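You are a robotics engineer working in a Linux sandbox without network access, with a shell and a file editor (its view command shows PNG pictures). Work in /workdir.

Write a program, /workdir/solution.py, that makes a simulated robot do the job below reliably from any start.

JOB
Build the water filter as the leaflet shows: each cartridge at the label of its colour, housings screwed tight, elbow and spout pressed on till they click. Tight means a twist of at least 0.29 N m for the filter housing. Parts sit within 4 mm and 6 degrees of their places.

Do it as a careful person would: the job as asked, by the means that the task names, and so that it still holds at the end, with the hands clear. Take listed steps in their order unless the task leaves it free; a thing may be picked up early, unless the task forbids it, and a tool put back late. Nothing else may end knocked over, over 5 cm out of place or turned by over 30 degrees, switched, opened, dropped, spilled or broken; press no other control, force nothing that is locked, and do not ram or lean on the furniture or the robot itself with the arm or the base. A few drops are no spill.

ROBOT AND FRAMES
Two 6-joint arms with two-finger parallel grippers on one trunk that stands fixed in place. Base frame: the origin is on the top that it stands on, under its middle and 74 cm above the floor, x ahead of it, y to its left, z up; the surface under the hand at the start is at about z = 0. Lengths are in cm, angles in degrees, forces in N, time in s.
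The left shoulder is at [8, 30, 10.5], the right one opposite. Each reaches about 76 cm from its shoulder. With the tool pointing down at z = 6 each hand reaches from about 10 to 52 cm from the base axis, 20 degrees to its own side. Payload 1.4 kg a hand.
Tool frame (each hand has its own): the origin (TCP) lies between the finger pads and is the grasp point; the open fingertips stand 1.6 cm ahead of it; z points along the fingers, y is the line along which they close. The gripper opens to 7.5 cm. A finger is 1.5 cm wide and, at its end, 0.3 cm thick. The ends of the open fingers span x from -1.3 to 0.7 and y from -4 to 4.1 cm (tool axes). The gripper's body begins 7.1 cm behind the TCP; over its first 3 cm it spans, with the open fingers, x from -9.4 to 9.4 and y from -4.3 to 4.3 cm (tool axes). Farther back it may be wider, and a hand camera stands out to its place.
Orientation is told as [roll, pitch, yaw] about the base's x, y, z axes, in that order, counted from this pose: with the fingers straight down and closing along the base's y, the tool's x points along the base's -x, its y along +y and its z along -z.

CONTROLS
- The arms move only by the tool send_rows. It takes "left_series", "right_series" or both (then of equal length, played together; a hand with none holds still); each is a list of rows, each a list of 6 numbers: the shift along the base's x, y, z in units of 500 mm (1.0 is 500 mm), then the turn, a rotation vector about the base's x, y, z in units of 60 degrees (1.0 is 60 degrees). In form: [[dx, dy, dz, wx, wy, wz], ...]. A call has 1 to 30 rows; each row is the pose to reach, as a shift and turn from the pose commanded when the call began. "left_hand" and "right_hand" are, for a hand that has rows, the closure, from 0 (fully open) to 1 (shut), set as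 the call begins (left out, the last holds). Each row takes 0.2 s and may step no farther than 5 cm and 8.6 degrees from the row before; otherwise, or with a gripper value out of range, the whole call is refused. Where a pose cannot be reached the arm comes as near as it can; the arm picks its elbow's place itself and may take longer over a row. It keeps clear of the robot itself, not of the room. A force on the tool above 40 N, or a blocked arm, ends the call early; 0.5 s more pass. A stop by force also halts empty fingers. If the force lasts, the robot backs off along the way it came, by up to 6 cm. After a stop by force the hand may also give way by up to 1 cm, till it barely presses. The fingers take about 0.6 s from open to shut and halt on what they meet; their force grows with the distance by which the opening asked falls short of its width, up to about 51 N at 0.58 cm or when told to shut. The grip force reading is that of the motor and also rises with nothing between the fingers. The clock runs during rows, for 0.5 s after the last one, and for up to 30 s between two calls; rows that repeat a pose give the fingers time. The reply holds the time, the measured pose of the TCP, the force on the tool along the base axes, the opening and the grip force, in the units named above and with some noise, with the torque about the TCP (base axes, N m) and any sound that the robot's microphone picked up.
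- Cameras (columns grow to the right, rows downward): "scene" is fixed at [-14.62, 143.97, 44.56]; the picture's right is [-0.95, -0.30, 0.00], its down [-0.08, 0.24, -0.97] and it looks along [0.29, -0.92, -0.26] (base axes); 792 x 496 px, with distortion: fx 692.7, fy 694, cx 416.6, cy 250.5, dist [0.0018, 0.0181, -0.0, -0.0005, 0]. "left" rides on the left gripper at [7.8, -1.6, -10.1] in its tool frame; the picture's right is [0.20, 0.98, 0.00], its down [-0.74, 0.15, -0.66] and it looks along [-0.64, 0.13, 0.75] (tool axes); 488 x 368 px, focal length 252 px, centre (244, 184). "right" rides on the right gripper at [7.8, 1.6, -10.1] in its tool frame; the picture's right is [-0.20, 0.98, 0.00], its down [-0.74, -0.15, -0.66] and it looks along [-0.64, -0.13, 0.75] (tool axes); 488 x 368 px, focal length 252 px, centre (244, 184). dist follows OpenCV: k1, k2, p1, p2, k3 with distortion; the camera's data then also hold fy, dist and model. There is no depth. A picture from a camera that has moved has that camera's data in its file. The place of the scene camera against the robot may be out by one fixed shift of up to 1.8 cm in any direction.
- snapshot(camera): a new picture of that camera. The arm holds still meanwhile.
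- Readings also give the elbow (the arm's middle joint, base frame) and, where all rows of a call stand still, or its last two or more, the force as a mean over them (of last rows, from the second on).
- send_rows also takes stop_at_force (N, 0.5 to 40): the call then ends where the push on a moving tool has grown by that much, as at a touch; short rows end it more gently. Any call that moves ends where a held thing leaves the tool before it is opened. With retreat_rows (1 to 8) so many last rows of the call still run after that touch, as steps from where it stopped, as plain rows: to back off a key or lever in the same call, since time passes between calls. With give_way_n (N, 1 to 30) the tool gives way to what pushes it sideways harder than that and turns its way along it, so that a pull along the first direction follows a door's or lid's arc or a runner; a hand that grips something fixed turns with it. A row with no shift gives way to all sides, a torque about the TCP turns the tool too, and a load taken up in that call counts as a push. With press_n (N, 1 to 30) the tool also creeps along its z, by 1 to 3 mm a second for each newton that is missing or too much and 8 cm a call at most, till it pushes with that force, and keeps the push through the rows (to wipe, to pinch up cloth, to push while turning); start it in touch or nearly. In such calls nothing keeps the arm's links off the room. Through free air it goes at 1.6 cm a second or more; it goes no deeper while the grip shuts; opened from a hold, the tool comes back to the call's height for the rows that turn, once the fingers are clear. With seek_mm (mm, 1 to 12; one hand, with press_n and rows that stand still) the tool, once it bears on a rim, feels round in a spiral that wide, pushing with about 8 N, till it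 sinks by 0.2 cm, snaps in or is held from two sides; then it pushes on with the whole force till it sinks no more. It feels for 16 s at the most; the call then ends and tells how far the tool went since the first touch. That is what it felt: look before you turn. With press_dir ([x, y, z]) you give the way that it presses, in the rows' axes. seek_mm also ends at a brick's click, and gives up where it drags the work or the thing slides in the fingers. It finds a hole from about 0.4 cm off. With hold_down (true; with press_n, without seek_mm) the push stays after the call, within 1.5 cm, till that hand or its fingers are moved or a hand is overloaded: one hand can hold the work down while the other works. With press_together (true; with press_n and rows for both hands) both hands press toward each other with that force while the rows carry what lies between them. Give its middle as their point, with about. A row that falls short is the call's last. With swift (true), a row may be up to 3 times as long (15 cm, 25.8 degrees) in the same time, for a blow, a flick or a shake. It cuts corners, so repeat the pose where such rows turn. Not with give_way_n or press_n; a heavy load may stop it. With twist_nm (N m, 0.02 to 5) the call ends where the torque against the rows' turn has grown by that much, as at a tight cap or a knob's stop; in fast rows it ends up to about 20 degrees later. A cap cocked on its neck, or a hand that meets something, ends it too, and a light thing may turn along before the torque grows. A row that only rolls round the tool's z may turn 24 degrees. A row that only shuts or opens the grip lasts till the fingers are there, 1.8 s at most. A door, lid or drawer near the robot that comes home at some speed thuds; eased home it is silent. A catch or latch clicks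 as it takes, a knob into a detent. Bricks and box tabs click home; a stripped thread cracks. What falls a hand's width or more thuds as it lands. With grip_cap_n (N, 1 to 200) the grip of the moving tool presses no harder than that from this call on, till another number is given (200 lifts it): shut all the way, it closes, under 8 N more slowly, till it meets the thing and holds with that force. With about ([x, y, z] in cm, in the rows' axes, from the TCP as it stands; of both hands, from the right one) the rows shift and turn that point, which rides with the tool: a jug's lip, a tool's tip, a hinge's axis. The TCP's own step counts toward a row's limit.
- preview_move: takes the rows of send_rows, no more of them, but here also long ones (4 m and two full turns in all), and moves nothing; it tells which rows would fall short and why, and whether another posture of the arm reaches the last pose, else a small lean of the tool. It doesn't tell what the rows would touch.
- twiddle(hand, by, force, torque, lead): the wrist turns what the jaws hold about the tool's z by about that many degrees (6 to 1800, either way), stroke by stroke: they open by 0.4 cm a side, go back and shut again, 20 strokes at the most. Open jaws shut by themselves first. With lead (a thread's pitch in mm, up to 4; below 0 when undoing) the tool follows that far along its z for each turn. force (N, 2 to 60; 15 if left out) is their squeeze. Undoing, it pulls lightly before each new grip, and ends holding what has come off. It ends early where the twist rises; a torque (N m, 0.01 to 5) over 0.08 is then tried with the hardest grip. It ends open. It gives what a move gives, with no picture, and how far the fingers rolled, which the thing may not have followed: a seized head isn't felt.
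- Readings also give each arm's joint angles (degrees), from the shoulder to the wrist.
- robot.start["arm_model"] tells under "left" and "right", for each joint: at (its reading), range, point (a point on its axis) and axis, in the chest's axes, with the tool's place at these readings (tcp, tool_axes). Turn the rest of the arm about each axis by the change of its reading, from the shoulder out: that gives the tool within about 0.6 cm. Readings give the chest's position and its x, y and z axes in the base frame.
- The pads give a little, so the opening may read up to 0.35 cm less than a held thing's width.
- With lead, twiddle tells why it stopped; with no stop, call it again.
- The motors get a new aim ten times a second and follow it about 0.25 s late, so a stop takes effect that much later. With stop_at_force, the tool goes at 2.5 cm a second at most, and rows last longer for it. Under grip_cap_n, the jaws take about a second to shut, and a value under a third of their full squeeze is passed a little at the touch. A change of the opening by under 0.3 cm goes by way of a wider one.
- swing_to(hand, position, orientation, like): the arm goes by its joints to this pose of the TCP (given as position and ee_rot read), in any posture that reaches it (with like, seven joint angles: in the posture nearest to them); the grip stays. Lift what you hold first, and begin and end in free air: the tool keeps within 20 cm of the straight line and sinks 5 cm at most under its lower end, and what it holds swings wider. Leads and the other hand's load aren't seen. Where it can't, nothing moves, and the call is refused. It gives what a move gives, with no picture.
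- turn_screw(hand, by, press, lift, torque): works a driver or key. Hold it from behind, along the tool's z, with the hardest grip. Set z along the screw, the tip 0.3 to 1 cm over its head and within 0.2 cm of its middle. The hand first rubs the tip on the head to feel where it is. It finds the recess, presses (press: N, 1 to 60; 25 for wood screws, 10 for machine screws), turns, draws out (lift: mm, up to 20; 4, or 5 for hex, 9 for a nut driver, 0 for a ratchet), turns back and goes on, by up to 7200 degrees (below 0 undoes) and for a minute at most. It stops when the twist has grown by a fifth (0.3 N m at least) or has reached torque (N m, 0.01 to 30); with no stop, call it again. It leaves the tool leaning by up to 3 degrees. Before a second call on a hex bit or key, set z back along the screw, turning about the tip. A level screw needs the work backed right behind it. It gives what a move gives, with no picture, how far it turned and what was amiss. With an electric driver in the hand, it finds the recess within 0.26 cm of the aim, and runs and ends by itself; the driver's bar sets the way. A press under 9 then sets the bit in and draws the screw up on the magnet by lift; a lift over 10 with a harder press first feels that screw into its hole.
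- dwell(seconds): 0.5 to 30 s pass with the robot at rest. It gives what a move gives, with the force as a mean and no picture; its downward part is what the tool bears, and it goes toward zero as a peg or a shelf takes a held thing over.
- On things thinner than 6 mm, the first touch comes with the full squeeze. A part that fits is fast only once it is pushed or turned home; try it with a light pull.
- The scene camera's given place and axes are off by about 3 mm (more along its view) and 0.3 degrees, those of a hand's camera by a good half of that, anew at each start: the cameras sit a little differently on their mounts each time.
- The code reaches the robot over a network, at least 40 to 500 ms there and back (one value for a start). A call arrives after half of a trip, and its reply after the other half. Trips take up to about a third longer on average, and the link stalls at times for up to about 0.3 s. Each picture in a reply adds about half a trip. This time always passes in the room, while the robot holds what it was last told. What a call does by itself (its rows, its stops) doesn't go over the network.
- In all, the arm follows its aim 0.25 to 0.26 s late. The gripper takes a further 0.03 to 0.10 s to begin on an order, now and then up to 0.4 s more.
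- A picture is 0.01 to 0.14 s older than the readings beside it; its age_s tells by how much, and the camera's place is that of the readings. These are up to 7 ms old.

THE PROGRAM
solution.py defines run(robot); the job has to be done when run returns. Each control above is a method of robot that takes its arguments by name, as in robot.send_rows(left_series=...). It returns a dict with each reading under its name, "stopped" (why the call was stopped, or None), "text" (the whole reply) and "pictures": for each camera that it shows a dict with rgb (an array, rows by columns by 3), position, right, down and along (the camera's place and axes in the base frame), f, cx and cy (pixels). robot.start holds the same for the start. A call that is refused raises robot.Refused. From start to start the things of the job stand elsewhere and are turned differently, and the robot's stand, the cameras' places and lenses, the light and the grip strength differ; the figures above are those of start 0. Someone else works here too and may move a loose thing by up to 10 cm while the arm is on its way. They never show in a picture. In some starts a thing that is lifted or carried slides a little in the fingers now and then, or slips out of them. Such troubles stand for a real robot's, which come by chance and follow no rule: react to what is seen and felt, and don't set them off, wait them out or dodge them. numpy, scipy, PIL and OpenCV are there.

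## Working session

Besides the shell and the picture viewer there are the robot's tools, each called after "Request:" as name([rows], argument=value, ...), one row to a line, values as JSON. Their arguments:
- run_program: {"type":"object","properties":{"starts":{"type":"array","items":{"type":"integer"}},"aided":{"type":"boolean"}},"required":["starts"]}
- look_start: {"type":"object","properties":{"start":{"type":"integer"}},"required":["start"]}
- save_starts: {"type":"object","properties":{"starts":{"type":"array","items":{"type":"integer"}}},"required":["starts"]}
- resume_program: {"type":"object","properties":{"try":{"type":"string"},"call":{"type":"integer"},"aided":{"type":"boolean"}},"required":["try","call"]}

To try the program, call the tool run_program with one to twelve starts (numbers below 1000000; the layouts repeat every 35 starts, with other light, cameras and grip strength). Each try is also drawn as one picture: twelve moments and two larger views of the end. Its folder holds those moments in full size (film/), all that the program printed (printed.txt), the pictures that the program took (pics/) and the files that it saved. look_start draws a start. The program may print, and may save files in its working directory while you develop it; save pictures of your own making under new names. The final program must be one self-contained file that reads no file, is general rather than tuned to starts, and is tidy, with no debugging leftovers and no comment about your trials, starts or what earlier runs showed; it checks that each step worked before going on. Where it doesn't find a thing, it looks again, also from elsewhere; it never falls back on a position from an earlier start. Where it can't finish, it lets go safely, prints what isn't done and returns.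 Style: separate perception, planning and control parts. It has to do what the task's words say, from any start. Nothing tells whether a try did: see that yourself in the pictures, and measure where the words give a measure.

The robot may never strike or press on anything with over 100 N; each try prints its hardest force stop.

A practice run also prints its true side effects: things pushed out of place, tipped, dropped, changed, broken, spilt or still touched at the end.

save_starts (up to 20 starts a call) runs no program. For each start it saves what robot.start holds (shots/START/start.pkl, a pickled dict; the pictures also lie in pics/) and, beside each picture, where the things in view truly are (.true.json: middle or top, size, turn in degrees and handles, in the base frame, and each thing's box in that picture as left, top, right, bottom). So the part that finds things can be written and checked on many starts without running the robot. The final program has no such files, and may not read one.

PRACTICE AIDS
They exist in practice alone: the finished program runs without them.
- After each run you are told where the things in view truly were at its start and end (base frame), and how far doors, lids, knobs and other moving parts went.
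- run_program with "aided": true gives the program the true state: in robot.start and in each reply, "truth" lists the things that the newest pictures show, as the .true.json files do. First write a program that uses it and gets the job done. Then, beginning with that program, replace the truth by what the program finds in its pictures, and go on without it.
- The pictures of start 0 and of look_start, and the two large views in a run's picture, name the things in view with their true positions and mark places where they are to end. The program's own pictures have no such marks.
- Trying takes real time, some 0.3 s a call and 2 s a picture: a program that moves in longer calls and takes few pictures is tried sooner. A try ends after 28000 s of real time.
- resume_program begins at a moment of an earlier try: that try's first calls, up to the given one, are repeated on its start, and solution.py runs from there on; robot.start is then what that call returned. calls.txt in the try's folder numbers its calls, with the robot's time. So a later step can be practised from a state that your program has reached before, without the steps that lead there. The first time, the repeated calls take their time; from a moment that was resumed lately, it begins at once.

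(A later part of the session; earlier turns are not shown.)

```bash
cd /workdir; cat src/j_task.py
```

```text
from i_control import *
# ======================================================================================
# The job
# ======================================================================================

SQUEEZE = {SEAL: 5, WASHER: 15, CAP: 20, HOUSING: 200, ELBOW: 200, SPOUT: 200, **dict.fromkeys(CARTRIDGES, 30)}
TWIST = 0.62  # N m as read: the 0.29 that count as tight, the joints' friction and a margin
MOST_SETBACKS = 25


class Builder:
    def __init__(self, robot):
        chest, models = np.array(robot.start["chest position"]), robot.start["arm_model"]
        self.arms = [Arm(side, chest + [*models[side]["point"][0][:2], models[side]["point"][1][2]]) for side in SIDES]
        self.world = World(self.arms)
        self.planner = Planner(self.world)
        self.driver = Driver(robot, self.arms)
        self.parked_views = []
        self.move = None

    def build(self):
        """Work through the leaflet. After a setback, put things straight and go on from how they then stand."""
        world, setbacks = self.world, 0
        self.begin()
        for _ in range(8 * len(world.steps)):
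            if not world.open_steps():
                break
            try:
                self.free_hands()
                self.advance(world.open_steps())
            except Setback as setback:
                setbacks += 1
                print(f"Trying again: {setback}.")
                if setbacks > MOST_SETBACKS:
                    raise

    def advance(self, steps):
        world = self.world
        if world.lost_at is not None or {MANIFOLD, *(step.kind for step in steps)} & set(world.missing()):
            self.search()
            if steps != world.open_steps():
                return
        if any(step.part for step in steps):
            self.screw(next(step for step in steps if step.part))
            return
        self.move = world.manifold and self.planner.next_move(steps)
        if not self.move:
            self.search()
            raise Setback(f"no way is found to mount the {steps[0].kind.name}")
        view = self.pick(self.move)
        if self.move.step:
            self.mount(self.move, view)
        else:
            self.put_down(self.move, self.move.target)

    # ---- Getting about ----

    def go(self, arm, joints, opening=None):
        way = self.planner.route(arm, joints, max(arm.opening, opening or 0))
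        self.driver.travel(arm, way, opening, 0.8 if self.world.load(arm) else 1.0)

    def park(self, but=None):
        for arm in self.arms:
            if arm is not but and joint_distance(arm.joints, PARKED) > 5:
                self.go(arm, PARKED)

    def draw_back(self, arm, distance):
        """Back out along the fingers, as far as the arm can."""
        way = arm.reach(arm.pose @ shift(-Z * np.linspace(0.1, distance, 10)[:, None]))
        self.driver.travel(arm, arm.within(way[:max(1, leading(arm.slack(way) > -6))], 1.2), pace=0.5)

    def grips(self, arm, kind, grasp):
        return max(grasp.width * kind.squeezed - 0.7, 0.3) < arm.opening < grasp.width + 0.6

    def free_hands(self):
        """Put back what a hand still holds, and get an empty hand clear of what it has reached for."""
        move = self.move
        if not move:
            return
        arm, thing = move.arm, move.thing
        if thing.host is arm and self.grips(arm, thing.kind, move.grasp):
            self.put_down(move, move.source)
            return
        if thing.host is arm:
            self.world.lose(thing)
        self.move = None
        self.driver.stay(arm, move.grasp.opening)
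        self.draw_back(arm, move.grasp.standoff)

    def finish(self):
        """Leave the hands empty and clear, and tell what isn't done."""
        for action in (self.free_hands, self.free_hands, self.park):
            try:
                action()
            except Setback as setback:
                print(f"While getting clear: {setback}.")
        undone = [f"{step.kind.name} at {step.place}" for step in self.world.steps if not step.done]
        print(f"Not done: {', '.join(undone)}." if undone else "The filter is built.")

    # ---- Looking ----

    def view(self, arm=None):
        return self.world.view(self.driver.picture(arm.side if arm else "scene"), arm)

    def nearest_arms(self, point):
        return sorted(self.arms, key=lambda arm: norm(arm.base - point))

    def tour(self, arms, count, focus=None, earlier=()):
        views, blinkers = [], [view for view in self.parked_views if view.arm in arms]
        for arm, stops in self.planner.lookouts(blinkers, count, focus, earlier).items():
            self.park(but=arm)
            for joints in stops:
                self.go(arm, joints, 0.3)
                views.append(self.view(arm))
        return views

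    def begin(self):
        """Find the board, the arms' errors and all things."""
        world = self.world
        world.board = find_board(self.view())
        for arm in self.arms:
            calibrate_mount(View(self.driver.picture(arm.side), arm))
            self.go(arm, PARKED)
            self.driver.stay(arm, 0.3)
        self.parked_views = [self.view(arm) for arm in self.arms]
        views = self.tour(self.arms, 7)
        calibrate_on_board(world, views)
        world.casts = colour_casts(world, views)
        take_stock(world, views)
        self.search(views)

    def search(self, views=()):
        """Look for what is missing: round the place where it was lost, then everywhere."""
        world, focus, views = self.world, self.world.lost_at, list(views)
        rounds = [(self.arms, 4, None), (self.arms, 4, None)]
        if focus is not None:
            near, far = self.nearest_arms(focus)
            rounds = [([near], 3, focus), ([far], 3, focus)] + rounds
        for arms, count, centre in rounds:
            if views and not world.missing():
                break
            if world.glimpsed_at is not None:
                views += self.tour([self.nearest_arms(world.glimpsed_at)[0]], 2, world.glimpsed_at)
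                take_stock(world, views)
            if not views or world.missing():
                views += self.tour(arms, count, centre, views)
                take_stock(world, views)
        world.uncharted, world.lost_at, world.glimpsed_at = [], None, None

    # ---- Taking and putting ----

    def pick(self, move):
        """Take a thing and lift it. Gives the view of it in the fingers."""
        thing, arm, grasp, driver = move.thing, move.arm, move.grasp, self.driver
        hold = inverse(thing.pose) @ move.source
        self.park(but=arm)
        self.go(arm, self.planner.lead_in(arm, move.source @ grasp.pose, grasp), grasp.opening)
        for backs in ([grasp.standoff - 0.7], [0.7, 0.0]):
            if not sight(self.world, self.view(arm), thing):
                self.world.lose(thing)
                raise Setback(f"the {thing.kind.name} isn't where it was")
            if norm(place_of(thing.pose @ hold - move.source)) > 1.5:
                raise Setback(f"the {thing.kind.name} has moved")
            for back in backs:
                driver.settle(arm, thing.pose @ hold @ grasp.pose @ shift(-Z * back), 0.12 + 0.25 * back)
        move.source = thing.pose @ hold
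        driver.stay(arm, 0.0, grip_cap_n=SQUEEZE[thing.kind])
        if not self.grips(arm, thing.kind, grasp):
            raise Setback(f"the fingers have missed the {thing.kind.name}")
        seat = inverse(arm.pose) @ move.source
        thing.host, thing.seat = arm, shift(-Y * place_of(seat @ grasp.pose)) @ seat
        driver.glide(arm, shift(Z * LIFT) @ arm.pose, pace=0.3)
        return self.look_at_load(move)

    def look_at_load(self, move):
        if not self.grips(move.arm, move.thing.kind, move.grasp):
            raise Setback(f"the {move.thing.kind.name} has slipped out")
        view = self.view(move.arm)
        sight_held(self.world, view, move.thing)
        return view

    def let_go(self, move):
        """Open the fingers and back out. Gives the view of the thing that was left."""
        self.driver.stay(move.arm, move.grasp.opening)
        pose = move.thing.pose
        move.thing.rest_on(self.world.landmark(move.thing.kind, pose), pose)
        self.draw_back(move.arm, move.grasp.standoff)
        self.move = None
        return self.view(move.arm)

    def put_down(self, move, pose):
        thing, arm = move.thing, move.arm
        self.go(arm, arm.within(arm.reach(shift(Z * LIFT) @ pose @ inverse(thing.seat))))
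        self.look_at_load(move)
        self.driver.press(arm, shift(-Z * 0.1) @ pose @ inverse(thing.seat))
        if not sight(self.world, self.let_go(move), thing):
            self.world.lose(thing)

    def mount(self, move, view):
        """Bring the part in the fingers into its seat, let go, and see that it sits there."""
        thing, arm, step, world, driver = move.thing, move.arm, move.step, self.world, self.driver
        seat = inverse(world.manifold.pose) @ move.target
        seat[:3, 3] = place_of(step.seat)

        def tool_at(height, aside=(0, 0)):
            return world.manifold.pose @ shift([*aside, height]) @ seat @ inverse(thing.seat)

        def look():
            return sight_assembly(world, self.look_at_load(move))

        self.go(arm, self.planner.vantage(view, tool_at(step.entry + HOVER)))
        if not look():
            world.lost_at = world.manifold.middle
            raise Setback("the manifold isn't where it was")
        if norm(place_of(tool_at(step.entry + HOVER) - arm.pose)) > 2:
            self.go(arm, driver.line(arm, tool_at(step.entry + HOVER))[-1])
            look()
        driver.sounds.clear()
        aside = (0, 0)
        for guess in 0.2 * np.array([[0, 0], [1, 0], [-1, 0], [0, 1], [0, -1], [0, 0]]):
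            for above in (0.9, 0.3):
                driver.settle(arm, tool_at(step.entry + above, aside), 0.15, place_of(thing.seat))
                look()
            if self.slide_on(move, tool_at, aside):
                break
            lean = axis_of(inverse(world.manifold.pose) @ thing.pose)[:2]
            aside = -0.1 * unit(lean) if norm(lean) > 0.06 else guess
            driver.glide(arm, shift(Z * place_of(tool_at(step.entry + 1.2) - arm.pose)) @ arm.pose, pace=0.3)
            look()
        else:
            raise Setback(f"the {thing.kind.name} doesn't go on")
        inspect(world, self.let_go(move), thing, step)
        if not step.part:
            raise Setback(f"the {thing.kind.name} doesn't sit right")

    def slide_on(self, move, tool_at, aside):
        """Lower the part till it is home; elbow and spout are pressed till they click. Tells whether that worked."""
        thing, arm, step, driver = move.thing, move.arm, move.step, self.driver
        home = move.grasp.drop

        def height():
            return (inverse(self.world.manifold.pose @ step.seat) @ thing.pose)[2, 3]

        def tipped():
            self.look_at_load(move)
            return angle_between(axis_of(thing.pose), axis_of(self.world.manifold.pose)) > 6

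        levels = [step.entry - 0.2, step.entry - 0.6, 1.2, 0.5]
        for level in sorted({min(level, step.entry - 0.2) for level in levels if level > home + 0.2}, reverse=True):
            if height() > level + 0.25:
                driver.press(arm, tool_at(level, aside))
                if thing.kind in (SEAL, WASHER) and level < step.entry - 0.3 and tipped():
                    return False
            if height() > level + 0.45:
                return False
        driver.press(arm, tool_at(home or -0.25, aside))
        if thing.kind not in (ELBOW, SPOUT):
            return height() < home + 0.35 and self.grips(arm, thing.kind, move.grasp)
        for depth in (0.8, 1.6, 2.6, 3.6):
            if not driver.heard("snap", "click"):
                driver.press(arm, tool_at(-depth, aside), 25)
        step.clicked = driver.heard("snap", "click")
        driver.follow(arm, driver.line(arm, shift(Z * 0.05) @ arm.pose))
        return step.clicked

    # ---- Screwing ----

    def screw(self, step):
        """Turn a housing that stands on its thread, stroke by stroke, till it is tight."""
        housing, driver = step.part, self.driver
        arm, grasp, first, last, door = self.planner.strokes(housing)
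        wide, turned = grasp.width + 1.3, 0.0

        def tool_at(angle):
            return housing.pose @ turn(Z, angle) @ grasp.pose

        def angle_now():
            middle = (first + last) / 2
            return middle + heading((inverse(tool_at(middle) @ inverse(grasp.pose)) @ arm.pose @ inverse(grasp.pose))[:, 0])

        def arc(angles):
            return arm.reach(housing.pose @ turn(Z, angles) @ inverse(housing.pose) @ arm.pose)

        self.park(but=arm)
        self.go(arm, arm.reach(tool_at(door) @ shift(-4 * Z)), wide)
        inspect(self.world, self.view(arm), housing, step)
        if not step.part:
            raise Setback("the housing doesn't stand on its thread")
        self.move = Move(housing, arm, grasp, housing.pose, housing.pose, 0.0)
        driver.glide(arm, tool_at(door))
        while not step.tight:
            if turned > 8 * 360:
                raise Setback("the housing doesn't get tight")
            driver.travel(arm, arm.reach(tool_at(np.linspace(angle_now(), first, 20))))
            driver.settle(arm, tool_at(first), 0.25)
            driver.stay(arm, 0.0, grip_cap_n=SQUEEZE[HOUSING])
            if not self.grips(arm, HOUSING, grasp):
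                raise Setback("the fingers have missed the housing")
            share = np.linspace(0, 1, int((first - last) / (7 if turned < 600 else 4.5)) + 2)[1:]
            sinking = shift(-Z * (np.minimum(3 * share, 0.4) + share * THREAD_PITCH * (first - last) / 360)[:, None])
            if driver.wind(arm, arm.reach(sinking @ arm.tool(arc(share * (last - first)))), twist_nm=0.4):
                for _ in range(7):
                    driver.wind(arm, arc([-1, -2, -2, -2]))
                    step.tight = driver.torque(arm) @ axis_of(housing.pose) > TWIST
                    if step.tight:
                        break
            turned += first - angle_now()
            housing.seat[2, 3] = max(TIGHT_FOOT, housing.seat[2, 3] - THREAD_PITCH * (first - angle_now()) / 360)
            driver.follow(arm, driver.line(arm, shift(Z * 0.02) @ arm.pose), wide)
        driver.travel(arm, arm.reach(tool_at(np.linspace(angle_now(), door, 20))))
        self.draw_back(arm, 4)
        self.move = None
        inspect(self.world, self.view(arm), housing, step)


def run(robot):
    builder = Builder(robot)
    try:
        builder.build()
    except Setback as setback:
        print(f"Giving up: {setback}.")
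    builder.finish()
```

```bash
cd /workdir; cat src/a_geometry.py src/b_arm.py src/i_control.py
```

```text
import copy
import itertools
from collections import Counter
from dataclasses import dataclass, field, replace
from functools import cached_property

import cv2
import numpy as np
from scipy.sparse.csgraph import dijkstra
from scipy.spatial.transform import Rotation

# ======================================================================================
# Geometry. Lengths are in cm and angles in degrees; a pose is a 4 x 4 matrix.
# ======================================================================================

X, Y, Z = np.eye(3)


def norm(v):
    return np.linalg.norm(v, axis=-1)


def unit(v):
    return np.asarray(v) / np.maximum(norm(v), 1e-12)[..., None]


def wrap(angle):
    return (angle + 180.0) % 360.0 - 180.0


def heading(v):
    return np.degrees(np.arctan2(v[..., 1], v[..., 0]))


def angle_between(a, b):
    return np.degrees(np.arccos(np.clip(np.sum(unit(a) * unit(b), -1), -1.0, 1.0)))


def leading(flags):
    """How many of the flags hold before the first that doesn't."""
    return int(np.argmin(np.append(flags, False)))


def shift(v):
    """The pose(s) that shift by v."""
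    v = np.asarray(v, float)
    pose = np.tile(np.eye(4), v.shape[:-1] + (1, 1))
    pose[..., :3, 3] = v
    return pose


def turn(axis, angle=1.0):
    """The pose(s) that turn by the rotation vector axis * angle."""
    vector = np.asarray(axis, float) * np.asarray(angle, float)[..., None]
    pose = np.tile(np.eye(4), vector.shape[:-1] + (1, 1))
    matrix = Rotation.from_rotvec(vector.reshape(-1, 3), degrees=True).as_matrix()
    pose[..., :3, :3] = matrix.reshape(vector.shape[:-1] + (3, 3))
    return pose


def frame(x_axis, y_axis, z_axis, origin):
    pose = np.eye(4)
    pose[:3, :3] = Rotation.from_matrix(np.column_stack([x_axis, y_axis, z_axis])).as_matrix()
    pose[:3, 3] = origin
    return pose


def inverse(pose):
    return np.linalg.inv(pose)


def place_of(pose):
    return pose[..., :3, 3]


def axis_of(pose):
    return pose[..., :3, 2]


def lying(pose):
    return abs(pose[2, 2]) < 0.6


def turn_of(pose):
    return Rotation.from_matrix(pose[..., :3, :3]).as_rotvec(degrees=True)


def carry(pose, points):
    """Points (n x 3) moved by one pose, or by each of a stack of poses."""
    return np.asarray(points) @ np.swapaxes(pose[..., :3, :3], -1, -2) + pose[..., None, :3, 3]


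def nudge(step):
    """The pose(s) of a step: three shifts and a rotation vector."""
    step = np.asarray(step, float)
    return shift(step[..., :3]) @ turn(step[..., 3:])


def step_of(pose):
    return np.concatenate([place_of(pose), turn_of(pose)], -1)


def about(point, pose):
    """The same motion, made about a point instead of the origin."""
    return shift(point) @ pose @ shift(-np.asarray(point))


def swing(a, b):
    """The shortest turn that takes direction a to direction b."""
    return turn(unit(np.cross(a, b)), angle_between(a, b))


def blend(start, goal, fractions):
    """Poses on the straight way between two poses."""
    fractions = np.asarray(fractions, float)
    poses = turn(turn_of(goal @ inverse(start)), fractions) @ start
    poses[..., :3, 3] = place_of(start) + fractions[..., None] * (place_of(goal) - place_of(start))
    return poses


def circle(radius, height, centre=(0.0, 0.0), count=48):
    angles = np.arange(count) * 2 * np.pi / count
    return np.column_stack([centre[0] + radius * np.cos(angles), centre[1] + radius * np.sin(angles),
                            np.full(count, height)])


def lathe(profile, centre=(0.0, 0.0), count=48):
    """Points on the round body whose profile is a list of (radius, height)."""
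    return np.vstack([circle(radius, height, centre, count) for radius, height in profile])


def grid(*ranges):
    return np.array(list(itertools.product(*ranges)), float)


def rounded_rectangle(half_x, half_y, radius, height):
    arc = circle(radius, height)
    return np.vstack([arc + [x * (half_x - radius), y * (half_y - radius), 0] for x, y in grid((-1, 1), (-1, 1))])


def polyline(knots, spacing):
    """Evenly spaced points along a chain of knots."""
    knots = np.asarray(knots, float)
    length = np.append(0, np.cumsum(norm(np.diff(knots, axis=0))))
    along = np.linspace(0, length[-1], int(np.ceil(length[-1] / spacing)) + 1)
    return np.column_stack([np.interp(along, length, column) for column in knots.T])


@dataclass
class Solid:
    """A block whose upright edges are rounded, at most to a cylinder."""
    pose: np.ndarray
    half: np.ndarray
    radius: float = 0.0

    def moved(self, pose):
        return Solid(pose @ self.pose, self.half, self.radius)

    def distance(self, points):
        """The distance of points from the surface; below zero inside."""
        beyond = np.abs((points - place_of(self.pose)) @ self.pose[:3, :3]) - self.half
        flat = beyond[..., :2] + self.radius
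        side, top = norm(np.maximum(flat, 0)) + np.minimum(flat.max(-1), 0) - self.radius, beyond[..., 2]
        return np.hypot(np.maximum(side, 0), np.maximum(top, 0)) + np.minimum(np.maximum(side, top), 0)

    def bounds(self):
        extent = np.abs(self.pose[:3, :3]) @ self.half
        return place_of(self.pose) - extent, place_of(self.pose) + extent

    def cloud(self):
        rim = rounded_rectangle(*self.half[:2], self.radius, self.half[2])[::4]
        return carry(self.pose, np.vstack([rim, -rim]))


def block(low, high, radius=0.0):
    return Solid(shift(np.add(low, high) / 2), np.subtract(high, low) / 2, radius)


def rod(start, end, radius):
    way = np.subtract(end, start)
    return Solid(shift(np.add(start, end) / 2) @ swing(Z, way), np.array([radius, radius, norm(way) / 2]), radius)


def post(radius, low, high, x=0.0):
    return rod([x, 0, low], [x, 0, high], radius)
from a_geometry import *
# ======================================================================================
# The robot's body
# ======================================================================================

SIDES = {"left": 1.0, "right": -1.0}
DOWN = np.diag([-1.0, 1.0, -1.0, 1.0])  # the tool with its fingers straight down
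FULL_OPENING = 7.5

# Sections of a finger in the tool frame: z, least x, greatest x, thickness.
FINGER = ((1.6, -0.6, 0.7, 0.2), (-1.4, -2.6, 0.75, 0.65), (-5.2, -5.3, 0.8, 2.3), (-7.0, -9.4, 0.8, 2.3))
# A finger's outline as its camera sees it, with y counted from its pad: down the inner edge and up the outer one.
FINGER_OUTLINE = np.array([[-4.43, 0, -4.5], [-3.54, 0, -2.5], [-1.59, 0, 0.3], [-0.5, 0, 1.48], [0.56, 0, 1.48],
                           [0.56, 0.24, 1.48], [0.75, 0.31, 0.3], [0.75, 0.5, -0.8], [0.75, 0.68, -1.6],
                           [0.75, 2.11, -5.0]])


def camera_mount(side):
    """The pose of a hand's camera in its tool frame."""
    s = SIDES[side]
    right, along = np.array([0.2032 * s, 0.9791, 0.0]), np.array([-0.6425, 0.1333 * s, 0.7546])
    return frame(right, np.cross(along, right), along, [7.77, -1.6 * s, -10.13])


def gripper_pieces(side, opening, ways=(-1, 1)):
    """The gripper, with its fingers on these sides of y, as convex clouds of points in the tool frame."""
    half, s = opening / 2, SIDES[side]
    pieces = [grid((-9.0, 0.2), (-4.3, 4.3), (-7.0, -9.0)),
              grid((-1.0, 0.7), (s * (half - 3.6), s * half), (-6.4, -7.1))]
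    for way in ways:
        sections = [grid((low, high), (way * half, way * (half + thick)), [z]) for z, low, high, thick in FINGER]
        pieces += [np.vstack(pair) for pair in itertools.pairwise(sections)]
    return pieces


def gripper_balls(opening):
    """The gripper as balls (x, y, z, radius) in the tool frame, with a margin that grows away from the tips."""
    balls = [(x, y, -7.6, 1.9) for x, y in grid(np.linspace(-8.2, -0.4, 5), np.linspace(-3.1, 3.1, 4))]
    for z in (1.35, 0.8, 0.0, -1.0, -2.2, -3.5, -5.0, -6.4):
        low, high, thick = (np.interp(-z, -np.array(FINGER)[:, 0], column) for column in np.array(FINGER).T[1:])
        across = np.linspace(low + thick / 2 + 0.1, high - thick / 2 - 0.1, 3 if z > -2 else 4)
        balls += [(x, way * (opening + thick) / 2, z, thick / 2 + 0.2 - 0.06 * z) for x, way in grid(across, (-1, 1))]
    return np.array(balls)


class Arm:
    """An arm's state and kinematics as its motors tell them, and the errors by which it truly lies elsewhere."""

    AXES = (Z, Y, Y, Y, -X, Z)
    LINKS = np.array([[2, 0, 0], [0, 0, 26.4], [-6, 0, 24.5], [0, 0, 7.4], [0, 0, 0], [4.4, 0, 16.63]])
    LOW = np.array([-143.0, -86.0, 27.0, -86.0, -86.0, -116.0])
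    HIGH = np.array([143.0, 116.0, 170.0, 86.0, 86.0, 116.0])
    # Shift and tilt of the stand, offsets of the joints, their sag per N m, shift and turn of the hand.
    ERROR_SPREAD = np.array([1, 1, 0.7, 0.5, 0.5, 0.01, 1, 1, 1, 3, 3, 3, 0.1, 0.15, 0.4, 0.2, 0.2, 0.4, 0.3, 0.3, 0.3])

    def __init__(self, side, base):
        self.side = side
        self.base = np.asarray(base, float)
        self.mount = camera_mount(side)
        self.errors = np.zeros(len(self.ERROR_SPREAD))
        self.joints = self.home = np.zeros(6)
        self.opening = FULL_OPENING
        camera = [8.4, -1.7 * SIDES[side], -10.9]
        # Upper arm, elbow, forearm, wrist, gripper motor, camera and its stalk: link, two ends, radius.
        self.limbs = ((1, [0, 0, -19], [0, 0, -5], 4.6), (2, [6, 0, -24.5], [1.5, 0, -21.5], 6.0),
                      (2, [0, 0, -17], [0, 0, 0], 4.2), (3, [-3.5, 0, -7.4], [-6, 0, 0], 4.2),
                      (5, [-4.4, 0, -10], [-4.4, 0, -17], 3.7), (5, camera, np.add(camera, [0.3, 0, -0.3]), 2.3),
                      (5, [-1.5, 0, -12.5], camera, 1.3))

    @property
    def pose(self):
        return self.tool(self.joints)

    def chain(self, joints):
        """The frames at the ends of the six links, counted from the arm's base; the last is the tool's."""
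        frames = [np.eye(4)]
        for axis, link, angle in zip(self.AXES, self.LINKS, np.moveaxis(joints, -1, 0)):
            frames.append(frames[-1] @ turn(axis, angle) @ shift(link))
        return frames[1:]

    def solve(self, pose):
        """The joint angles of a tool pose counted from the arm's base; out of reach, the arm is straight."""
        wrist = carry(pose, [-self.LINKS[5]])[..., 0, :]
        yaw = heading(wrist)
        hand = turn(Z, -yaw) @ pose
        pitch = np.arctan2(hand[..., 0, 2], hand[..., 2, 2]) % (2 * np.pi)
        lean, roll = np.arcsin(np.clip(hand[..., 1, 2], -1, 1)), np.arctan2(hand[..., 1, 0], hand[..., 1, 1])
        out = norm(wrist[..., :2]) - self.LINKS[0, 0] - self.LINKS[3, 2] * np.sin(pitch)
        up = wrist[..., 2] - self.LINKS[3, 2] * np.cos(pitch)
        upper, fore = norm(self.LINKS[1:3])
        cosine = (out ** 2 + up ** 2 - upper ** 2 - fore ** 2) / (2 * upper * fore)
        bend = np.arccos(np.clip(cosine, -1, 1))
        shoulder = np.arctan2(out, up) - np.arctan2(fore * np.sin(bend), upper + fore * np.cos(bend))
        elbow = bend - np.arctan2(self.LINKS[2, 0], self.LINKS[2, 2])
        return np.stack([yaw, *np.degrees([shoulder, elbow, pitch - shoulder - elbow, lean, roll])], -1)

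    def read_pose(self, joints):
        """The tool's pose as the motors tell it."""
        return shift(self.base) @ self.chain(joints)[-1]

    def read_joints(self, pose):
        return self.solve(shift(-self.base) @ pose)

    @staticmethod
    def joint_errors(joints, errors):
        pitches = np.radians(np.cumsum(joints[..., 1:4], -1) - [0, 14, 0])
        moments = np.sin(pitches) * [7.5, 4.5, 1.3]
        sag = np.cumsum(moments[..., ::-1], -1)[..., ::-1] * errors[..., 12:15]
        return errors[..., 6:12] + sag @ np.eye(6)[1:4]

    def frames(self, joints, errors=None):
        """Where the links truly are at these readings."""
        errors = self.errors if errors is None else errors
        stand = shift(self.base) @ nudge(errors[..., :6])
        frames = [stand @ link for link in self.chain(joints + self.joint_errors(joints, errors))]
        return frames[:-1] + [frames[-1] @ nudge(errors[..., 15:])]

    def tool(self, joints, errors=None):
        """Where the tool truly is at these readings."""
        return self.frames(joints, errors)[-1]

    def reach(self, pose):
        """The readings at which the tool truly has this pose."""
        stand = shift(self.base) @ nudge(self.errors[:6])
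        true = self.solve(inverse(stand) @ pose @ inverse(nudge(self.errors[15:])))
        joints = true
        for _ in range(3):
            joints = true - self.joint_errors(joints, self.errors)
        return joints

    def limits(self, joints):
        """The least and greatest readings near a posture; the joints' true angles have to be in range, too."""
        ahead = self.read_joints(self.tool(joints)) - joints
        return self.LOW + np.maximum(0, -ahead - 1.5), self.HIGH - np.maximum(0, ahead - 1.5)

    def within(self, joints, beyond=0.0):
        """The posture with each joint brought into its range, or to so far beyond it."""
        low, high = self.limits(joints)
        return np.clip(joints, low - beyond, high + beyond)

    def slack(self, joints):
        """How far the joints are from their nearest limit, and the wrist from the shoulder's upright axis."""
        low, high = self.limits(joints)
        pitches = np.radians(np.cumsum(joints[..., 1:4], -1))
        out = self.LINKS[0, 0] + np.sin(pitches) @ self.LINKS[1:4, 2] + np.cos(pitches) @ self.LINKS[1:4, 0]
        return np.minimum(np.minimum(joints - low, high - joints).min(-1), 3 * (out - 5.5))

    def balls(self, joints, hand):
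        """The centres and radii of balls that fill the arm from its elbow on, and of those of the hand (tool frame)."""
        frames = self.frames(joints)
        rows = [(link, polyline([start, end], 0.8 * radius), radius) for link, start, end, radius in self.limbs[1:]]
        rows.append((5, hand[:, :3], hand[:, 3]))
        return (np.concatenate([carry(frames[link], centres) for link, centres, _ in rows], -2),
                np.concatenate([np.broadcast_to(radius, len(centres)) for _, centres, radius in rows]))

    def solids(self, joints):
        """The arm without its gripper."""
        frames = self.frames(joints)
        solids = []
        for link, start, end, radius in self.limbs:
            extra = 0.7 * radius * unit(np.subtract(end, start))
            solids.append(rod(start - extra, end + extra, radius).moved(frames[link]))
        return solids

    def gripper(self, before_load=False):
        """The gripper's pieces, or only those that can come between its camera and what it holds."""
        ways = [way for way in (-1, 1) if not before_load or way * self.mount[1, 3] > self.opening / 2 - 0.1]
        return [carry(self.pose, piece) for piece in gripper_pieces(self.side, self.opening, ways)]


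def stand_solids(arms):
    """What never moves of the robot: the camera mast and the arms' feet."""
    solids = [post(5.3, 0, 4), post(4.5, 0, 10), rod([0, 0, 8], [-16.5, 0, 56], 2.8)]
    for arm in arms:
        foot = shift(arm.base * [1, 1, 0])
        solids += [block([-3.7, -10, 0], [3.7, 10, 0.3]).moved(foot), post(4.6, 0, 8).moved(foot),
                   post(5.6, 7, 15).moved(foot)]
    return solids
from h_plan import *
# ======================================================================================
# Control
# ======================================================================================


class Driver:
    """Sends the arms along postures and keeps their readings."""

    FRICTION_LAG = np.array([0.18, 0.4, 0.42, 0.28, 0.28, 0.25])  # by how much each joint trails its command
    SCATTER = np.array([0.05, 0.05, 0.05, 0.2, 0.2, 0.2])  # how far from its aim the tool comes to rest by chance

    def __init__(self, robot, arms):
        self.robot = robot
        self.arms = arms
        self.reply = None
        self.sounds = []
        self.read(robot.start)
        for arm in arms:
            arm.home = arm.joints
        self.command = {arm: arm.read_pose(arm.joints) for arm in arms}
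        self.lag = {arm: np.zeros(6) for arm in arms}
        self.droop = {arm: np.zeros(6) for arm in arms}

    def listen(self, reply):
        self.sounds += [line for line in reply["text"].splitlines() if line.startswith("heard")]

    def heard(self, *words):
        return any(word in sound for word in words for sound in self.sounds)

    def read(self, reply):
        self.reply = reply
        self.listen(reply)
        for arm in self.arms:
            pose = shift(reply[f"{arm.side}_position"])
            pose[:3, :3] = Rotation.from_euler("xyz", reply[f"{arm.side}_ee_rot"], degrees=True).as_matrix()
            arm.joints = arm.read_joints(pose @ DOWN)
            arm.opening = reply[f"{arm.side}_width"]

    def picture(self, camera):
        reply = self.robot.snapshot(camera=camera)
        self.listen(reply)
        return reply["pictures"][camera]

    def torque(self, arm):
        return np.array(self.reply[f"{arm.side}_ft_torque"])

    def send(self, arm, poses, opening=None, **options):
        """One call that commands these poses. Tells why it stopped, or None."""
        start = self.command[arm]
        rows = np.hstack([place_of(poses - start) / 50, turn_of(poses @ inverse(start)) / 60])
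        options[f"{arm.side}_series"] = rows.round(6).tolist()
        if opening is not None:
            options[f"{arm.side}_hand"] = float(np.clip(1 - opening / FULL_OPENING, 0, 1))
        try:
            self.read(self.robot.send_rows(**options))
        except self.robot.Refused as refusal:
            raise Setback(f"a move was refused: {refusal}") from refusal
        self.command[arm] = poses[-1]
        if self.reply["stopped"] or "out of reach" in self.reply["text"]:
            self.command[arm] = arm.read_pose(arm.joints)
        return self.reply["stopped"]

    def send_joints(self, arm, joints, opening=None, **options):
        return self.send(arm, arm.read_pose(np.clip(joints, Arm.LOW - 1.7, Arm.HIGH + 1.7)), opening, **options)

    def stay(self, arm, opening=None, rows=3, **options):
        """Keep the arm where it is. Most of the lead that overcame its friction is taken back, or it would creep."""
        joints = arm.read_joints(self.command[arm]) - 0.6 * self.lag[arm]
        self.lag[arm] *= 0.4
        return self.send_joints(arm, [joints] * rows, opening, **options)

    def lag_after(self, lag, change):
        full = self.FRICTION_LAG * np.sign(change)
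        return full + (lag - full) * np.exp(-np.abs(change) / 0.15)

    def follow(self, arm, way, opening=None, pace=1.0, **options):
        """Go through postures, easing in and out, each joint commanded ahead by its lag and droop."""
        way = polyline(np.vstack([arm.joints, way]), 1.0)
        tools = arm.read_pose(way)
        effort = [norm(place_of(tools[1:] - tools[:-1])) / 4.0, np.abs(np.diff(way, axis=0)).max(1) / 8.0,
                  norm(turn_of(tools[1:] @ inverse(tools[:-1]))) / 7.0]
        effort = np.append(0, np.cumsum(np.max(effort, 0))) / pace
        count = int(effort[-1] + min(3.0, 2 + effort[-1]))
        speeds = np.minimum(3, np.minimum(np.arange(count) + 1, count - np.arange(count)))
        rows = np.column_stack([np.interp(np.cumsum(speeds) / speeds.sum() * effort[-1], effort, j) for j in way.T])
        for chunk in np.array_split(rows, (count + 27) // 28):
            commands = []
            for row, change in zip(chunk, np.diff(chunk, axis=0, prepend=[arm.joints])):
                self.lag[arm] = self.lag_after(self.lag[arm], change)
                commands.append(row + self.lag[arm] + self.droop[arm])
            if self.send_joints(arm, commands, opening, **options):
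                break
        return self.reply["stopped"]

    def travel(self, arm, way, opening=None, pace=1.0):
        """Follow postures through free air, and learn the arm's droop from where it comes to rest."""
        if self.follow(arm, way, opening, pace):
            raise Setback(f"the {arm.side} arm was {self.reply['stopped']}")
        if norm(place_of(arm.tool(way[-1]) - arm.pose)) > 2.5:
            raise Setback(f"the {arm.side} arm has met something")
        moved = arm.read_pose(arm.joints + np.eye(6))
        slopes = step_of(inverse(arm.read_pose(arm.joints)) @ moved) / self.SCATTER
        miss = np.linalg.solve(slopes @ slopes.T + 4 * np.eye(6), slopes @ slopes.T @ (way[-1] - arm.joints))
        self.droop[arm] = np.clip(self.droop[arm] + miss * np.clip(np.abs(miss).max() / 2, 0.25, 0.8), -2.5, 2.5)

    @staticmethod
    def line(arm, goal):
        """The postures on the straight way to a tool pose."""
        way = arm.reach(blend(arm.pose, goal, np.linspace(0.1, 1, 10)))
        if arm.slack(way).min() < -6:
            raise Setback("a pose is out of reach")
        return arm.within(way, 1.2)

    def glide(self, arm, goal, opening=None, pace=0.5):
        self.travel(arm, self.line(arm, goal), opening, pace)

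    def press(self, arm, goal, limit=15):
        """Go slowly toward a tool pose that may lie beyond a touch: the soft arm then presses."""
        return self.follow(arm, self.line(arm, goal), pace=0.3, stop_at_force=limit)

    def settle(self, arm, goal, tolerance, point=(0, 0, 0)):
        """Go to a tool pose, again and again till a point of the tool is within a tolerance; height counts half."""
        for _ in range(4):
            if norm((carry(arm.pose, [point]) - carry(goal, [point]))[0] * [1, 1, 0.5]) < tolerance:
                break
            self.glide(arm, goal, pace=0.35)

    def wind(self, arm, way, **options):
        """Go on from the present command by the changes of posture along a way, a row for each."""
        commands = arm.read_joints(self.command[arm]) + way - arm.joints
        return any(self.send_joints(arm, chunk, **options) for chunk in np.array_split(commands, (len(way) + 29) // 30))
```

```bash
cd /workdir; cat src/d_parts.py src/e_world.py
```

```text
from c2_atlas import *
# ======================================================================================
# The things of the job. A part's frame lies in the middle of its foot, with z up its axis.
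# ======================================================================================


@dataclass(eq=False)
class Kind:
    name: str
    radius: float
    height: float
    contours: list
    solids: list
    round: bool = True
    may_lie: bool = False
    clarity: float = 1.0  # the share of its contours that shows at best
    squeezed: float = 1.0  # the least share of its width that it keeps between the fingers

    def held_contours(self, opening):
        """Between the fingers a soft part is squeezed, and a white one lies in their shade."""
        if not self.round:
            return [replace(contour, contrast=None) for contour in self.contours]
        share = np.clip((opening + 0.12) / (2 * self.radius), self.squeezed, 1)
        return self.contours if share == 1 else [Squeezed(c, share, c.contrast) for c in self.contours]


BOARD_TOP, REST_TOP = 0.7, 1.42
SEAL_RESTS, WASHER_RESTS = grid((-10.0, -0.5, 9.0), [23.5]), grid([9.5], (-7.5, 0.0, 7.5))
BOSSES, BOSS_TOP, SPIGOT_TOP = (-8.4, 0.0, 8.4), 1.72, 3.65
INLET, OUTLET, PORT_TOP, STEM_TOP = -14.3, 14.3, 0.22, 1.9
MANIFOLD_DEPTH = 3.2
LABELS = [grid((x - 3.37, x + 3.37), (-4.68, -3.32), [0.02]) for x in BOSSES]


def board_kind():
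    """The drying board with its rests for seals and washers; its frame lies on the table under its middle."""
    corners = rounded_rectangle(15.5, 41.0, 2.0, BOARD_TOP)
    order = cv2.convexHull(corners[:, :2].astype(np.float32), returnPoints=False)[:, 0]
    solids = [block([-15.5, -41, -100], [15.5, 41, BOARD_TOP], 2.0)]
    for rests, half in ((SEAL_RESTS, 3.4), (WASHER_RESTS, 1.8)):
        solids += [block([x - half, y - 0.6, -2], [x + half, y + 0.6, REST_TOP]) for x, y in rests]
    border = Border(polyline(corners[np.append(order, order[0])], 0.7), BLUER, 0.3)
    return Kind("board", 41.0, BOARD_TOP, [border], solids, round=False)


def easel_kind():
    """The leaflet on its stand; its frame lies in the middle of the card's lower edge."""
    lean = turn(Y, 29)
    card = Silhouette(carry(lean, grid([0], np.linspace(-21, 21, 15), np.linspace(0.2, 30, 11))), LIGHTER)
    solids = [block([-0.7, -21.5, 0], [2, 21.5, 31]).moved(lean), block([4, -21.5, 0], [20, 21.5, 6])]
    return Kind("easel", 21.0, 27.0, [card], solids, round=False)


def manifold_kind():
    """Its frame lies in the middle of its top face; x runs from IN to OUT, and the labels lie toward -y."""
    body = []
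    for inset, z in ((0.27, 0), (0.08, -0.08), (0, -0.27), (0, -2.8)):
        body += [rounded_rectangle(16.5 - inset, 5.2 - inset, 1.8 - inset, z),
                 grid(np.linspace(-14, 14, 15), (inset - 5.2, 5.2 - inset), [z])]
    bosses = [lathe([(2.38, 0), (2.38, 1.57), (2.23, BOSS_TOP)], (x, 0)) for x in BOSSES]
    pegs = [lathe([(0.535, BOSS_TOP), (0.535, 3.41), (0.33, 3.62)], (x, 0)) for x in BOSSES]
    pegs += [lathe([(0.455, PORT_TOP), (0.455, 1.74), (0.335, 1.89)], (x, 0)) for x in (INLET, OUTLET)]
    ports = [lathe([(1.2, 0), (1.2, PORT_TOP)], (x, 0)) for x in (INLET, OUTLET)]
    upright = tuple(bosses + pegs)
    contours = [Silhouette(np.vstack(body), LIGHTER, 0.5, upright)]
    contours += [Silhouette(c, DARKER, 1.0, tuple(u for u in upright if u is not c)) for c in bosses + ports]
    contours += [Silhouette(c, contrast, 1.0, upright) for c, contrast in zip(LABELS, (YELLOWER, DARKER, YELLOWER))]
    contours += [Silhouette(c, None, 0.4) for c in pegs]
    solids = [block([-16.5, -5.2, -MANIFOLD_DEPTH], [16.5, 5.2, 0], 1.8)]
    solids += [post(2.38, 0, BOSS_TOP, x) for x in BOSSES] + [post(0.54, 0, SPIGOT_TOP, x) for x in BOSSES]
    solids += [post(0.46, 0, STEM_TOP, x) for x in (INLET, OUTLET)]
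    return Kind("manifold", 17.0, SPIGOT_TOP, contours, solids, round=False)


def seal_kind():
    ring = circle(2.7, 0.25, count=10)
    return Kind("seal", 2.9, 0.5, [Tube(circle(2.645, 0.25), 0.26, DARKER)],
                [rod(a, b, 0.3) for a, b in zip(ring, np.roll(ring, 1, 0))], squeezed=0.5)


def washer_kind():
    contours = [Silhouette(lathe([(1.26, 0), (1.39, 0.13), (1.39, 0.33), (1.26, 0.46)]), REDDER),
                Rim(0.62, 0.43, (-1, 0), (1, 0), REDDER, 0.3)]
    return Kind("washer", 1.4, 0.45, contours, [post(1.4, 0, 0.45)])


def cartridge_kind(colour, contrast):
    contours = [Silhouette(lathe([(1.84, 0), (1.9, 0.06), (1.9, 7.94), (1.84, 8)]))]
    for end, out in ((0.0, -1), (8.0, 1)):
        contours += [Rim(1.9, end - 0.74 * out, (0, out), (1, 0), contrast),
                     Rim(1.84, end, (1, 0), (0, out), contrast, 0.5), Rim(0.64, end, (1, 0), (0, out), DARKER, 0.3)]
    return Kind(f"{colour} cartridge", 1.9, 8.0, contours, [post(1.9, 0, 8)], may_lie=True)


def cap_kind():
    return Kind("cap", 2.3, 1.8, [Silhouette(lathe([(2.275, 0.04), (2.275, 1.24), (1.85, 1.72)]), GREENER)],
                [post(2.3, 0, 1.8)])


def housing_kind():
    """It is clear, so its blue foot and ribs show from inside as well."""
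    ribs, outside, inside = (lathe([(2.85, 8.8), (2.85, 10.7)]),), 0.5 * BLUER + 0.15 * DARKER, 0.7 * (BLUER + DARKER)
    contours = [Tube(polyline([1.6 * Z, 8.6 * Z], 0.35), 2.85, None, 0.5),
                Rim(2.78, 0.08, (1, -1), (1, 0), outside), Rim(2.78, 1.32, (0, 1), (1, 0), outside),
                Rim(2.78, 8.74, (0, -1), (1, 0), outside), Rim(2.78, 10.62, (0, 1), (1, 0), outside),
                Rim(2.77, -0.1, (-1, -1), (-1, 0), inside, 0.4, ribs),
                Rim(2.77, 1.38, (1, 1), (-1, 0), inside, 0.5, ribs), Rim(2.76, 10.61, (1, 1), (-1, 0.3), inside, 0.4)]
    return Kind("housing", 2.85, 11.4, contours, [post(2.85, 0, 11.4)], may_lie=True, clarity=0.75)


def elbow_kind():
    """Its side port points along -x."""
    sideways = shift([0, 0, 2.35]) @ turn(Y, -90)
    flange, body = lathe([(1.17, 0.1), (1.17, 0.5)]), lathe([(0.96, 0.5), (0.96, 3.0), (0.57, 3.38)])
    port = carry(sideways, lathe([(0.77, 0.5), (0.77, 2.05)]))
    collet = carry(sideways, lathe([(0.61, 2.05), (0.61, 2.31)]))
    contours = [Silhouette(flange, LIGHTER, 0.5, (body, port, collet)),
                Silhouette(body, LIGHTER, 1.0, (flange, port, collet)),
                Silhouette(port, LIGHTER, 1.0, (flange, body, collet)), Silhouette(collet, BLUER, 0.25, (body,))]
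    return Kind("elbow", 1.2, 3.4, contours, [post(1.15, 0, 3.4), rod([0, 0, 2.35], [-2.3, 0, 2.35], 0.8)], round=False)


def spout_kind():
    """Its neck bends toward -y."""
    neck = np.insert([(0, 4.2), (0, 9.45), (-0.43, 10.82), (-1.42, 11.84), (-2.8, 12.14), (-4.27, 12.0),
                      (-5.44, 10.97), (-5.62, 9.45), (-5.8, 8.3)], 0, 0, 1)
    flange, hub = lathe([(1.91, 0), (1.91, 0.08), (1.25, 0.9)]), lathe([(1.25, 0.9), (1.25, 2.75), (0.62, 3.62)])
    contours = [Tube(polyline(neck, 0.4), 0.36), Silhouette(flange, LIGHTER, 1.0, (hub,)),
                Silhouette(hub, None, 0.5, (flange, lathe([(0.4, 3), (0.4, 10)])))]
    bones = np.vstack([[0, 0, 3], neck[1::2], [0, -5.8, 7.7]])
    solids = [post(1.9, 0, 0.9), post(1.3, 0, 3.6)] + [rod(a, b, 0.7) for a, b in itertools.pairwise(bones)]
    return Kind("spout", 1.9, 12.7, contours, solids, round=False, clarity=0.9)


BOARD, EASEL, MANIFOLD, SEAL, WASHER = board_kind(), easel_kind(), manifold_kind(), seal_kind(), washer_kind()
CAP, HOUSING, ELBOW, SPOUT = cap_kind(), housing_kind(), elbow_kind(), spout_kind()
CARTRIDGES = (cartridge_kind("cream", YELLOWER), cartridge_kind("black", DARKER), cartridge_kind("orange", YELLOWER))


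THREAD_PITCH, TIGHT_FOOT = 0.25, 0.5


@dataclass(eq=False)
class Step:
    """A part's seat on the manifold, how far above it the part begins to slide on, and how far the step has got."""
    kind: Kind
    place: str
    seat: np.ndarray
    entry: float
    part: object = None
    clicked: bool = False
    tight: bool = False

    @property
    def done(self):
        return self.part is not None and (self.tight or self.kind is not HOUSING)


def leaflet():
    """The stages of the leaflet in their order, each a list of steps that may be taken in any order."""
    def row(kinds, foot, top):
        return [Step(kind, f"station {i + 1}", shift([x, 0, foot]), top - foot)
                for i, (kind, x) in enumerate(zip(kinds, BOSSES))]

    return [row(3 * [SEAL], 0.0, BOSS_TOP), row(3 * [WASHER], 1.78, SPIGOT_TOP), row(CARTRIDGES, 2.26, SPIGOT_TOP),
            row(3 * [CAP], 9.5, 10.3), row(3 * [HOUSING], 1.15, 11.3),
            [Step(ELBOW, "IN", shift([INLET, 0, 0.3]), STEM_TOP - 0.3)],
            [Step(SPOUT, "OUT", shift([OUTLET, 0, 0.3]), STEM_TOP - 0.3)]]
from d_parts import *
# ======================================================================================
# Perception 3: what is known of the workplace
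# ======================================================================================


TALLEST = 14.5  # no loose thing stands higher


class Setback(Exception):
    """Something didn't go as planned."""


@dataclass(eq=False)
class Thing:
    """A thing and what it rests on: a landmark of its own, the manifold or an arm."""
    kind: Kind
    host: object
    seat: np.ndarray = field(default_factory=lambda: np.eye(4))

    @property
    def pose(self):
        return self.host.pose @ self.seat

    @property
    def middle(self):
        return place_of(self.pose @ shift(Z * self.kind.height / 2))

    def solids(self):
        pose = self.pose
        return [solid.moved(pose) for solid in self.kind.solids]

    def rest_on(self, host, pose):
        self.host, self.seat = host, inverse(host.pose) @ pose


def leash(kind, pose, spread):
    """A tether that also keeps a round thing from spinning, which no picture would show."""
    return tether(pose, spread) + np.diag([0, 0, 0, 0, 0, 100.0 * kind.round])


def adrift(kind, pose):
    """A landmark for a thing of which it isn't known what it rests on."""
    return Landmark(pose, pose, leash(kind, pose, [2, 2, 0.4, 8, 8, 20]))


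class World:
    def __init__(self, arms):
        self.arms = arms
        self.atlas = Atlas(arms)
        self.board = None
        self.easel = None
        self.manifold = None
        self.things = []
        self.uncharted = [block([-200, -200, 0], [200, 200, TALLEST])]  # where things may stand unseen
        self.lost_at = None
        self.glimpsed_at = None  # where a missing thing has shown in one view only
        self.casts = {}  # the board's hue in each hand's camera
        self.stages = leaflet()
        self.steps = [step for stage in self.stages for step in stage]

    def open_steps(self):
        """What is left of the first stage that isn't done."""
        left = ([step for step in stage if not step.done] for stage in self.stages)
        return next(filter(None, left), [])

    def missing(self):
        """The kind of each thing whose place isn't known."""
        needed = Counter([MANIFOLD] + [step.kind for step in self.steps])
        return list((needed - Counter(thing.kind for thing in self.things)).elements())

    def lose(self, thing):
        self.things.remove(thing)
        self.lost_at = thing.middle
        self.uncharted = [post(14, 0, min(thing.kind.height + 2, TALLEST)).moved(shift(thing.middle * [1, 1, 0]))]

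    def load(self, arm):
        return next((thing for thing in self.things if thing.host is arm), None)

    def loose(self, kind=None):
        return [thing for thing in self.things
                if isinstance(thing.host, Landmark) and thing is not self.manifold and kind in (None, thing.kind)]

    def fixtures(self):
        """The walls, the table's edges and the leaflet on its stand, which lie round the board, and the robot's stand."""
        room = [block([37.5, -200, 0], [80, 200, 200]), block([-200, -100, 0], [200, -58.5, 200]),
                block([-200, 60, 0], [200, 200, 5])]
        easels = [self.easel.pose] if self.easel else self.board.pose @ shift(grid([18.5], (-7, 7), [0]))
        return ([solid.moved(self.board.pose) for solid in room] + stand_solids(self.arms)
                + [solid.moved(pose) for solid in EASEL.solids for pose in easels])

    def furniture(self):
        return [block([-200, -200, -20], [200, 200, 0])] + self.board.solids() + self.fixtures() + self.uncharted

    def floor(self, points):
        """The height of the table, the board or one of its rests under each point."""
        heights = np.zeros(points.shape[:-1])
        for solid, top in zip(self.board.solids(), [BOARD_TOP] + 6 * [REST_TOP]):
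            heights[solid.distance(points * [1, 1, 0]) < 0] = top
        return heights

    def over_manifold(self, points):
        """Which points lie on or above the manifold's top face."""
        return self.manifold.solids()[0].distance(points * [1, 1, 0] + Z * (self.manifold.pose[2, 3] - 1.5)) < 0

    def rests(self, kind, pose, doubt=0.4):
        """How a part that stands at about this pose may rest: on the board, leaning on its edge, or on the table."""
        below = place_of(pose) * [1, 1, 0] - 50 * Z
        beyond, *probes = self.board.solids()[0].distance(below + 0.01 * np.array([0 * Z, X, Y, Z]))
        upright = shift(place_of(pose) * [1, 1, 0]) @ swing(axis_of(pose), Z) @ turn(turn_of(pose))
        poses = []
        if beyond < doubt:
            poses.append(shift(Z * max(self.floor(below), BOARD_TOP)) @ upright)
        if -doubt < beyond < kind.radius + doubt:
            sine = min(BOARD_TOP / (kind.radius + np.clip(beyond, 0, kind.radius)), 0.5)
            lean = turn(np.cross(Z, unit(probes - beyond)), np.degrees(np.arcsin(sine)))
            poses.append(shift(Z * kind.radius * sine) @ about(place_of(upright), lean) @ upright)
        return poses + [upright] * int(beyond > kind.radius - doubt)

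    def landmark(self, kind, pose):
        """A landmark for a thing seen at this pose. Where the ground tells its height and tilt, they are kept to."""
        if kind is MANIFOLD or kind.may_lie and lying(pose):
            up, feet, rise = Z, grid((-16, 16), (-5, 5), [0]), MANIFOLD_DEPTH
            if lying(pose):
                up, feet, rise = axis_of(pose) * [1, 1, 0], grid([0], [0], np.arange(-0.5, kind.height + 1)), kind.radius
            level = about(place_of(pose), swing(axis_of(pose), up)) @ pose
            heights = self.floor(carry(level, feet))
            level[2, 3] = heights[0] + rise
            rests = [] if np.ptp(heights) else [level]
        else:
            rests = self.rests(kind, pose)
        rest = min(rests, key=lambda rest: angle_between(axis_of(rest), axis_of(pose)), default=None)
        if rest is None or pose[2, 3] > rest[2, 3] + 1.0 or angle_between(axis_of(rest), axis_of(pose)) > 12:
            return adrift(kind, pose)
        height, tilt = (0.2, 4) if len(rests) > 1 else (0.1, 1.5) if 0.6 < rest[2, 2] < 0.999 else (0.04, 0.3)
        return Landmark(pose, rest, leash(kind, rest, [2, 2, height, tilt, tilt, 20]))

    def view(self, picture, arm=None):
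        """The view of a picture just taken, with what the robot hides in it."""
        view = View(picture, arm)
        others = [other for other in self.arms if other is not arm]
        solids = stand_solids(self.arms) + [solid for other in others for solid in other.solids(other.joints)]
        view.blocked = view.cover([solid.cloud() for solid in solids + (arm.solids(arm.joints)[:1] if arm else [])])
        view.blocked |= view.cover([piece for each in self.arms for piece in each.gripper()], 5)
        return view

    def hidden_by_load(self, view):
        load = self.load(view.arm)
        tool = view.arm.tool(view.joints)
        return view.cover([solid.moved(tool @ load.seat).cloud() for solid in load.kind.solids] if load else [], 3)

    def hidden(self, view, target):
        """The mask of what other things may hide of the target."""
        def covers(thing):
            if target in (self.manifold, self.board) or thing.host is view.arm:
                return True
            if target.host is view.arm or thing is target.host:
                return False
            if norm((thing.middle - target.middle)[:2]) < 1.5:
                return thing.kind is HOUSING or target.kind is not HOUSING and thing.middle[2] > target.middle[2]
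            return norm((thing.middle - view.eye)[:2]) < norm((target.middle - view.eye)[:2])

        mask = view.cover([solid.cloud() for thing in self.things if thing is not target and covers(thing)
                           for solid in thing.solids()], 3)
        if target.kind is SEAL and target.host is self.manifold:
            mask |= view.cover([carry(target.pose, circle(2.38, BOSS_TOP))])
        return mask
```

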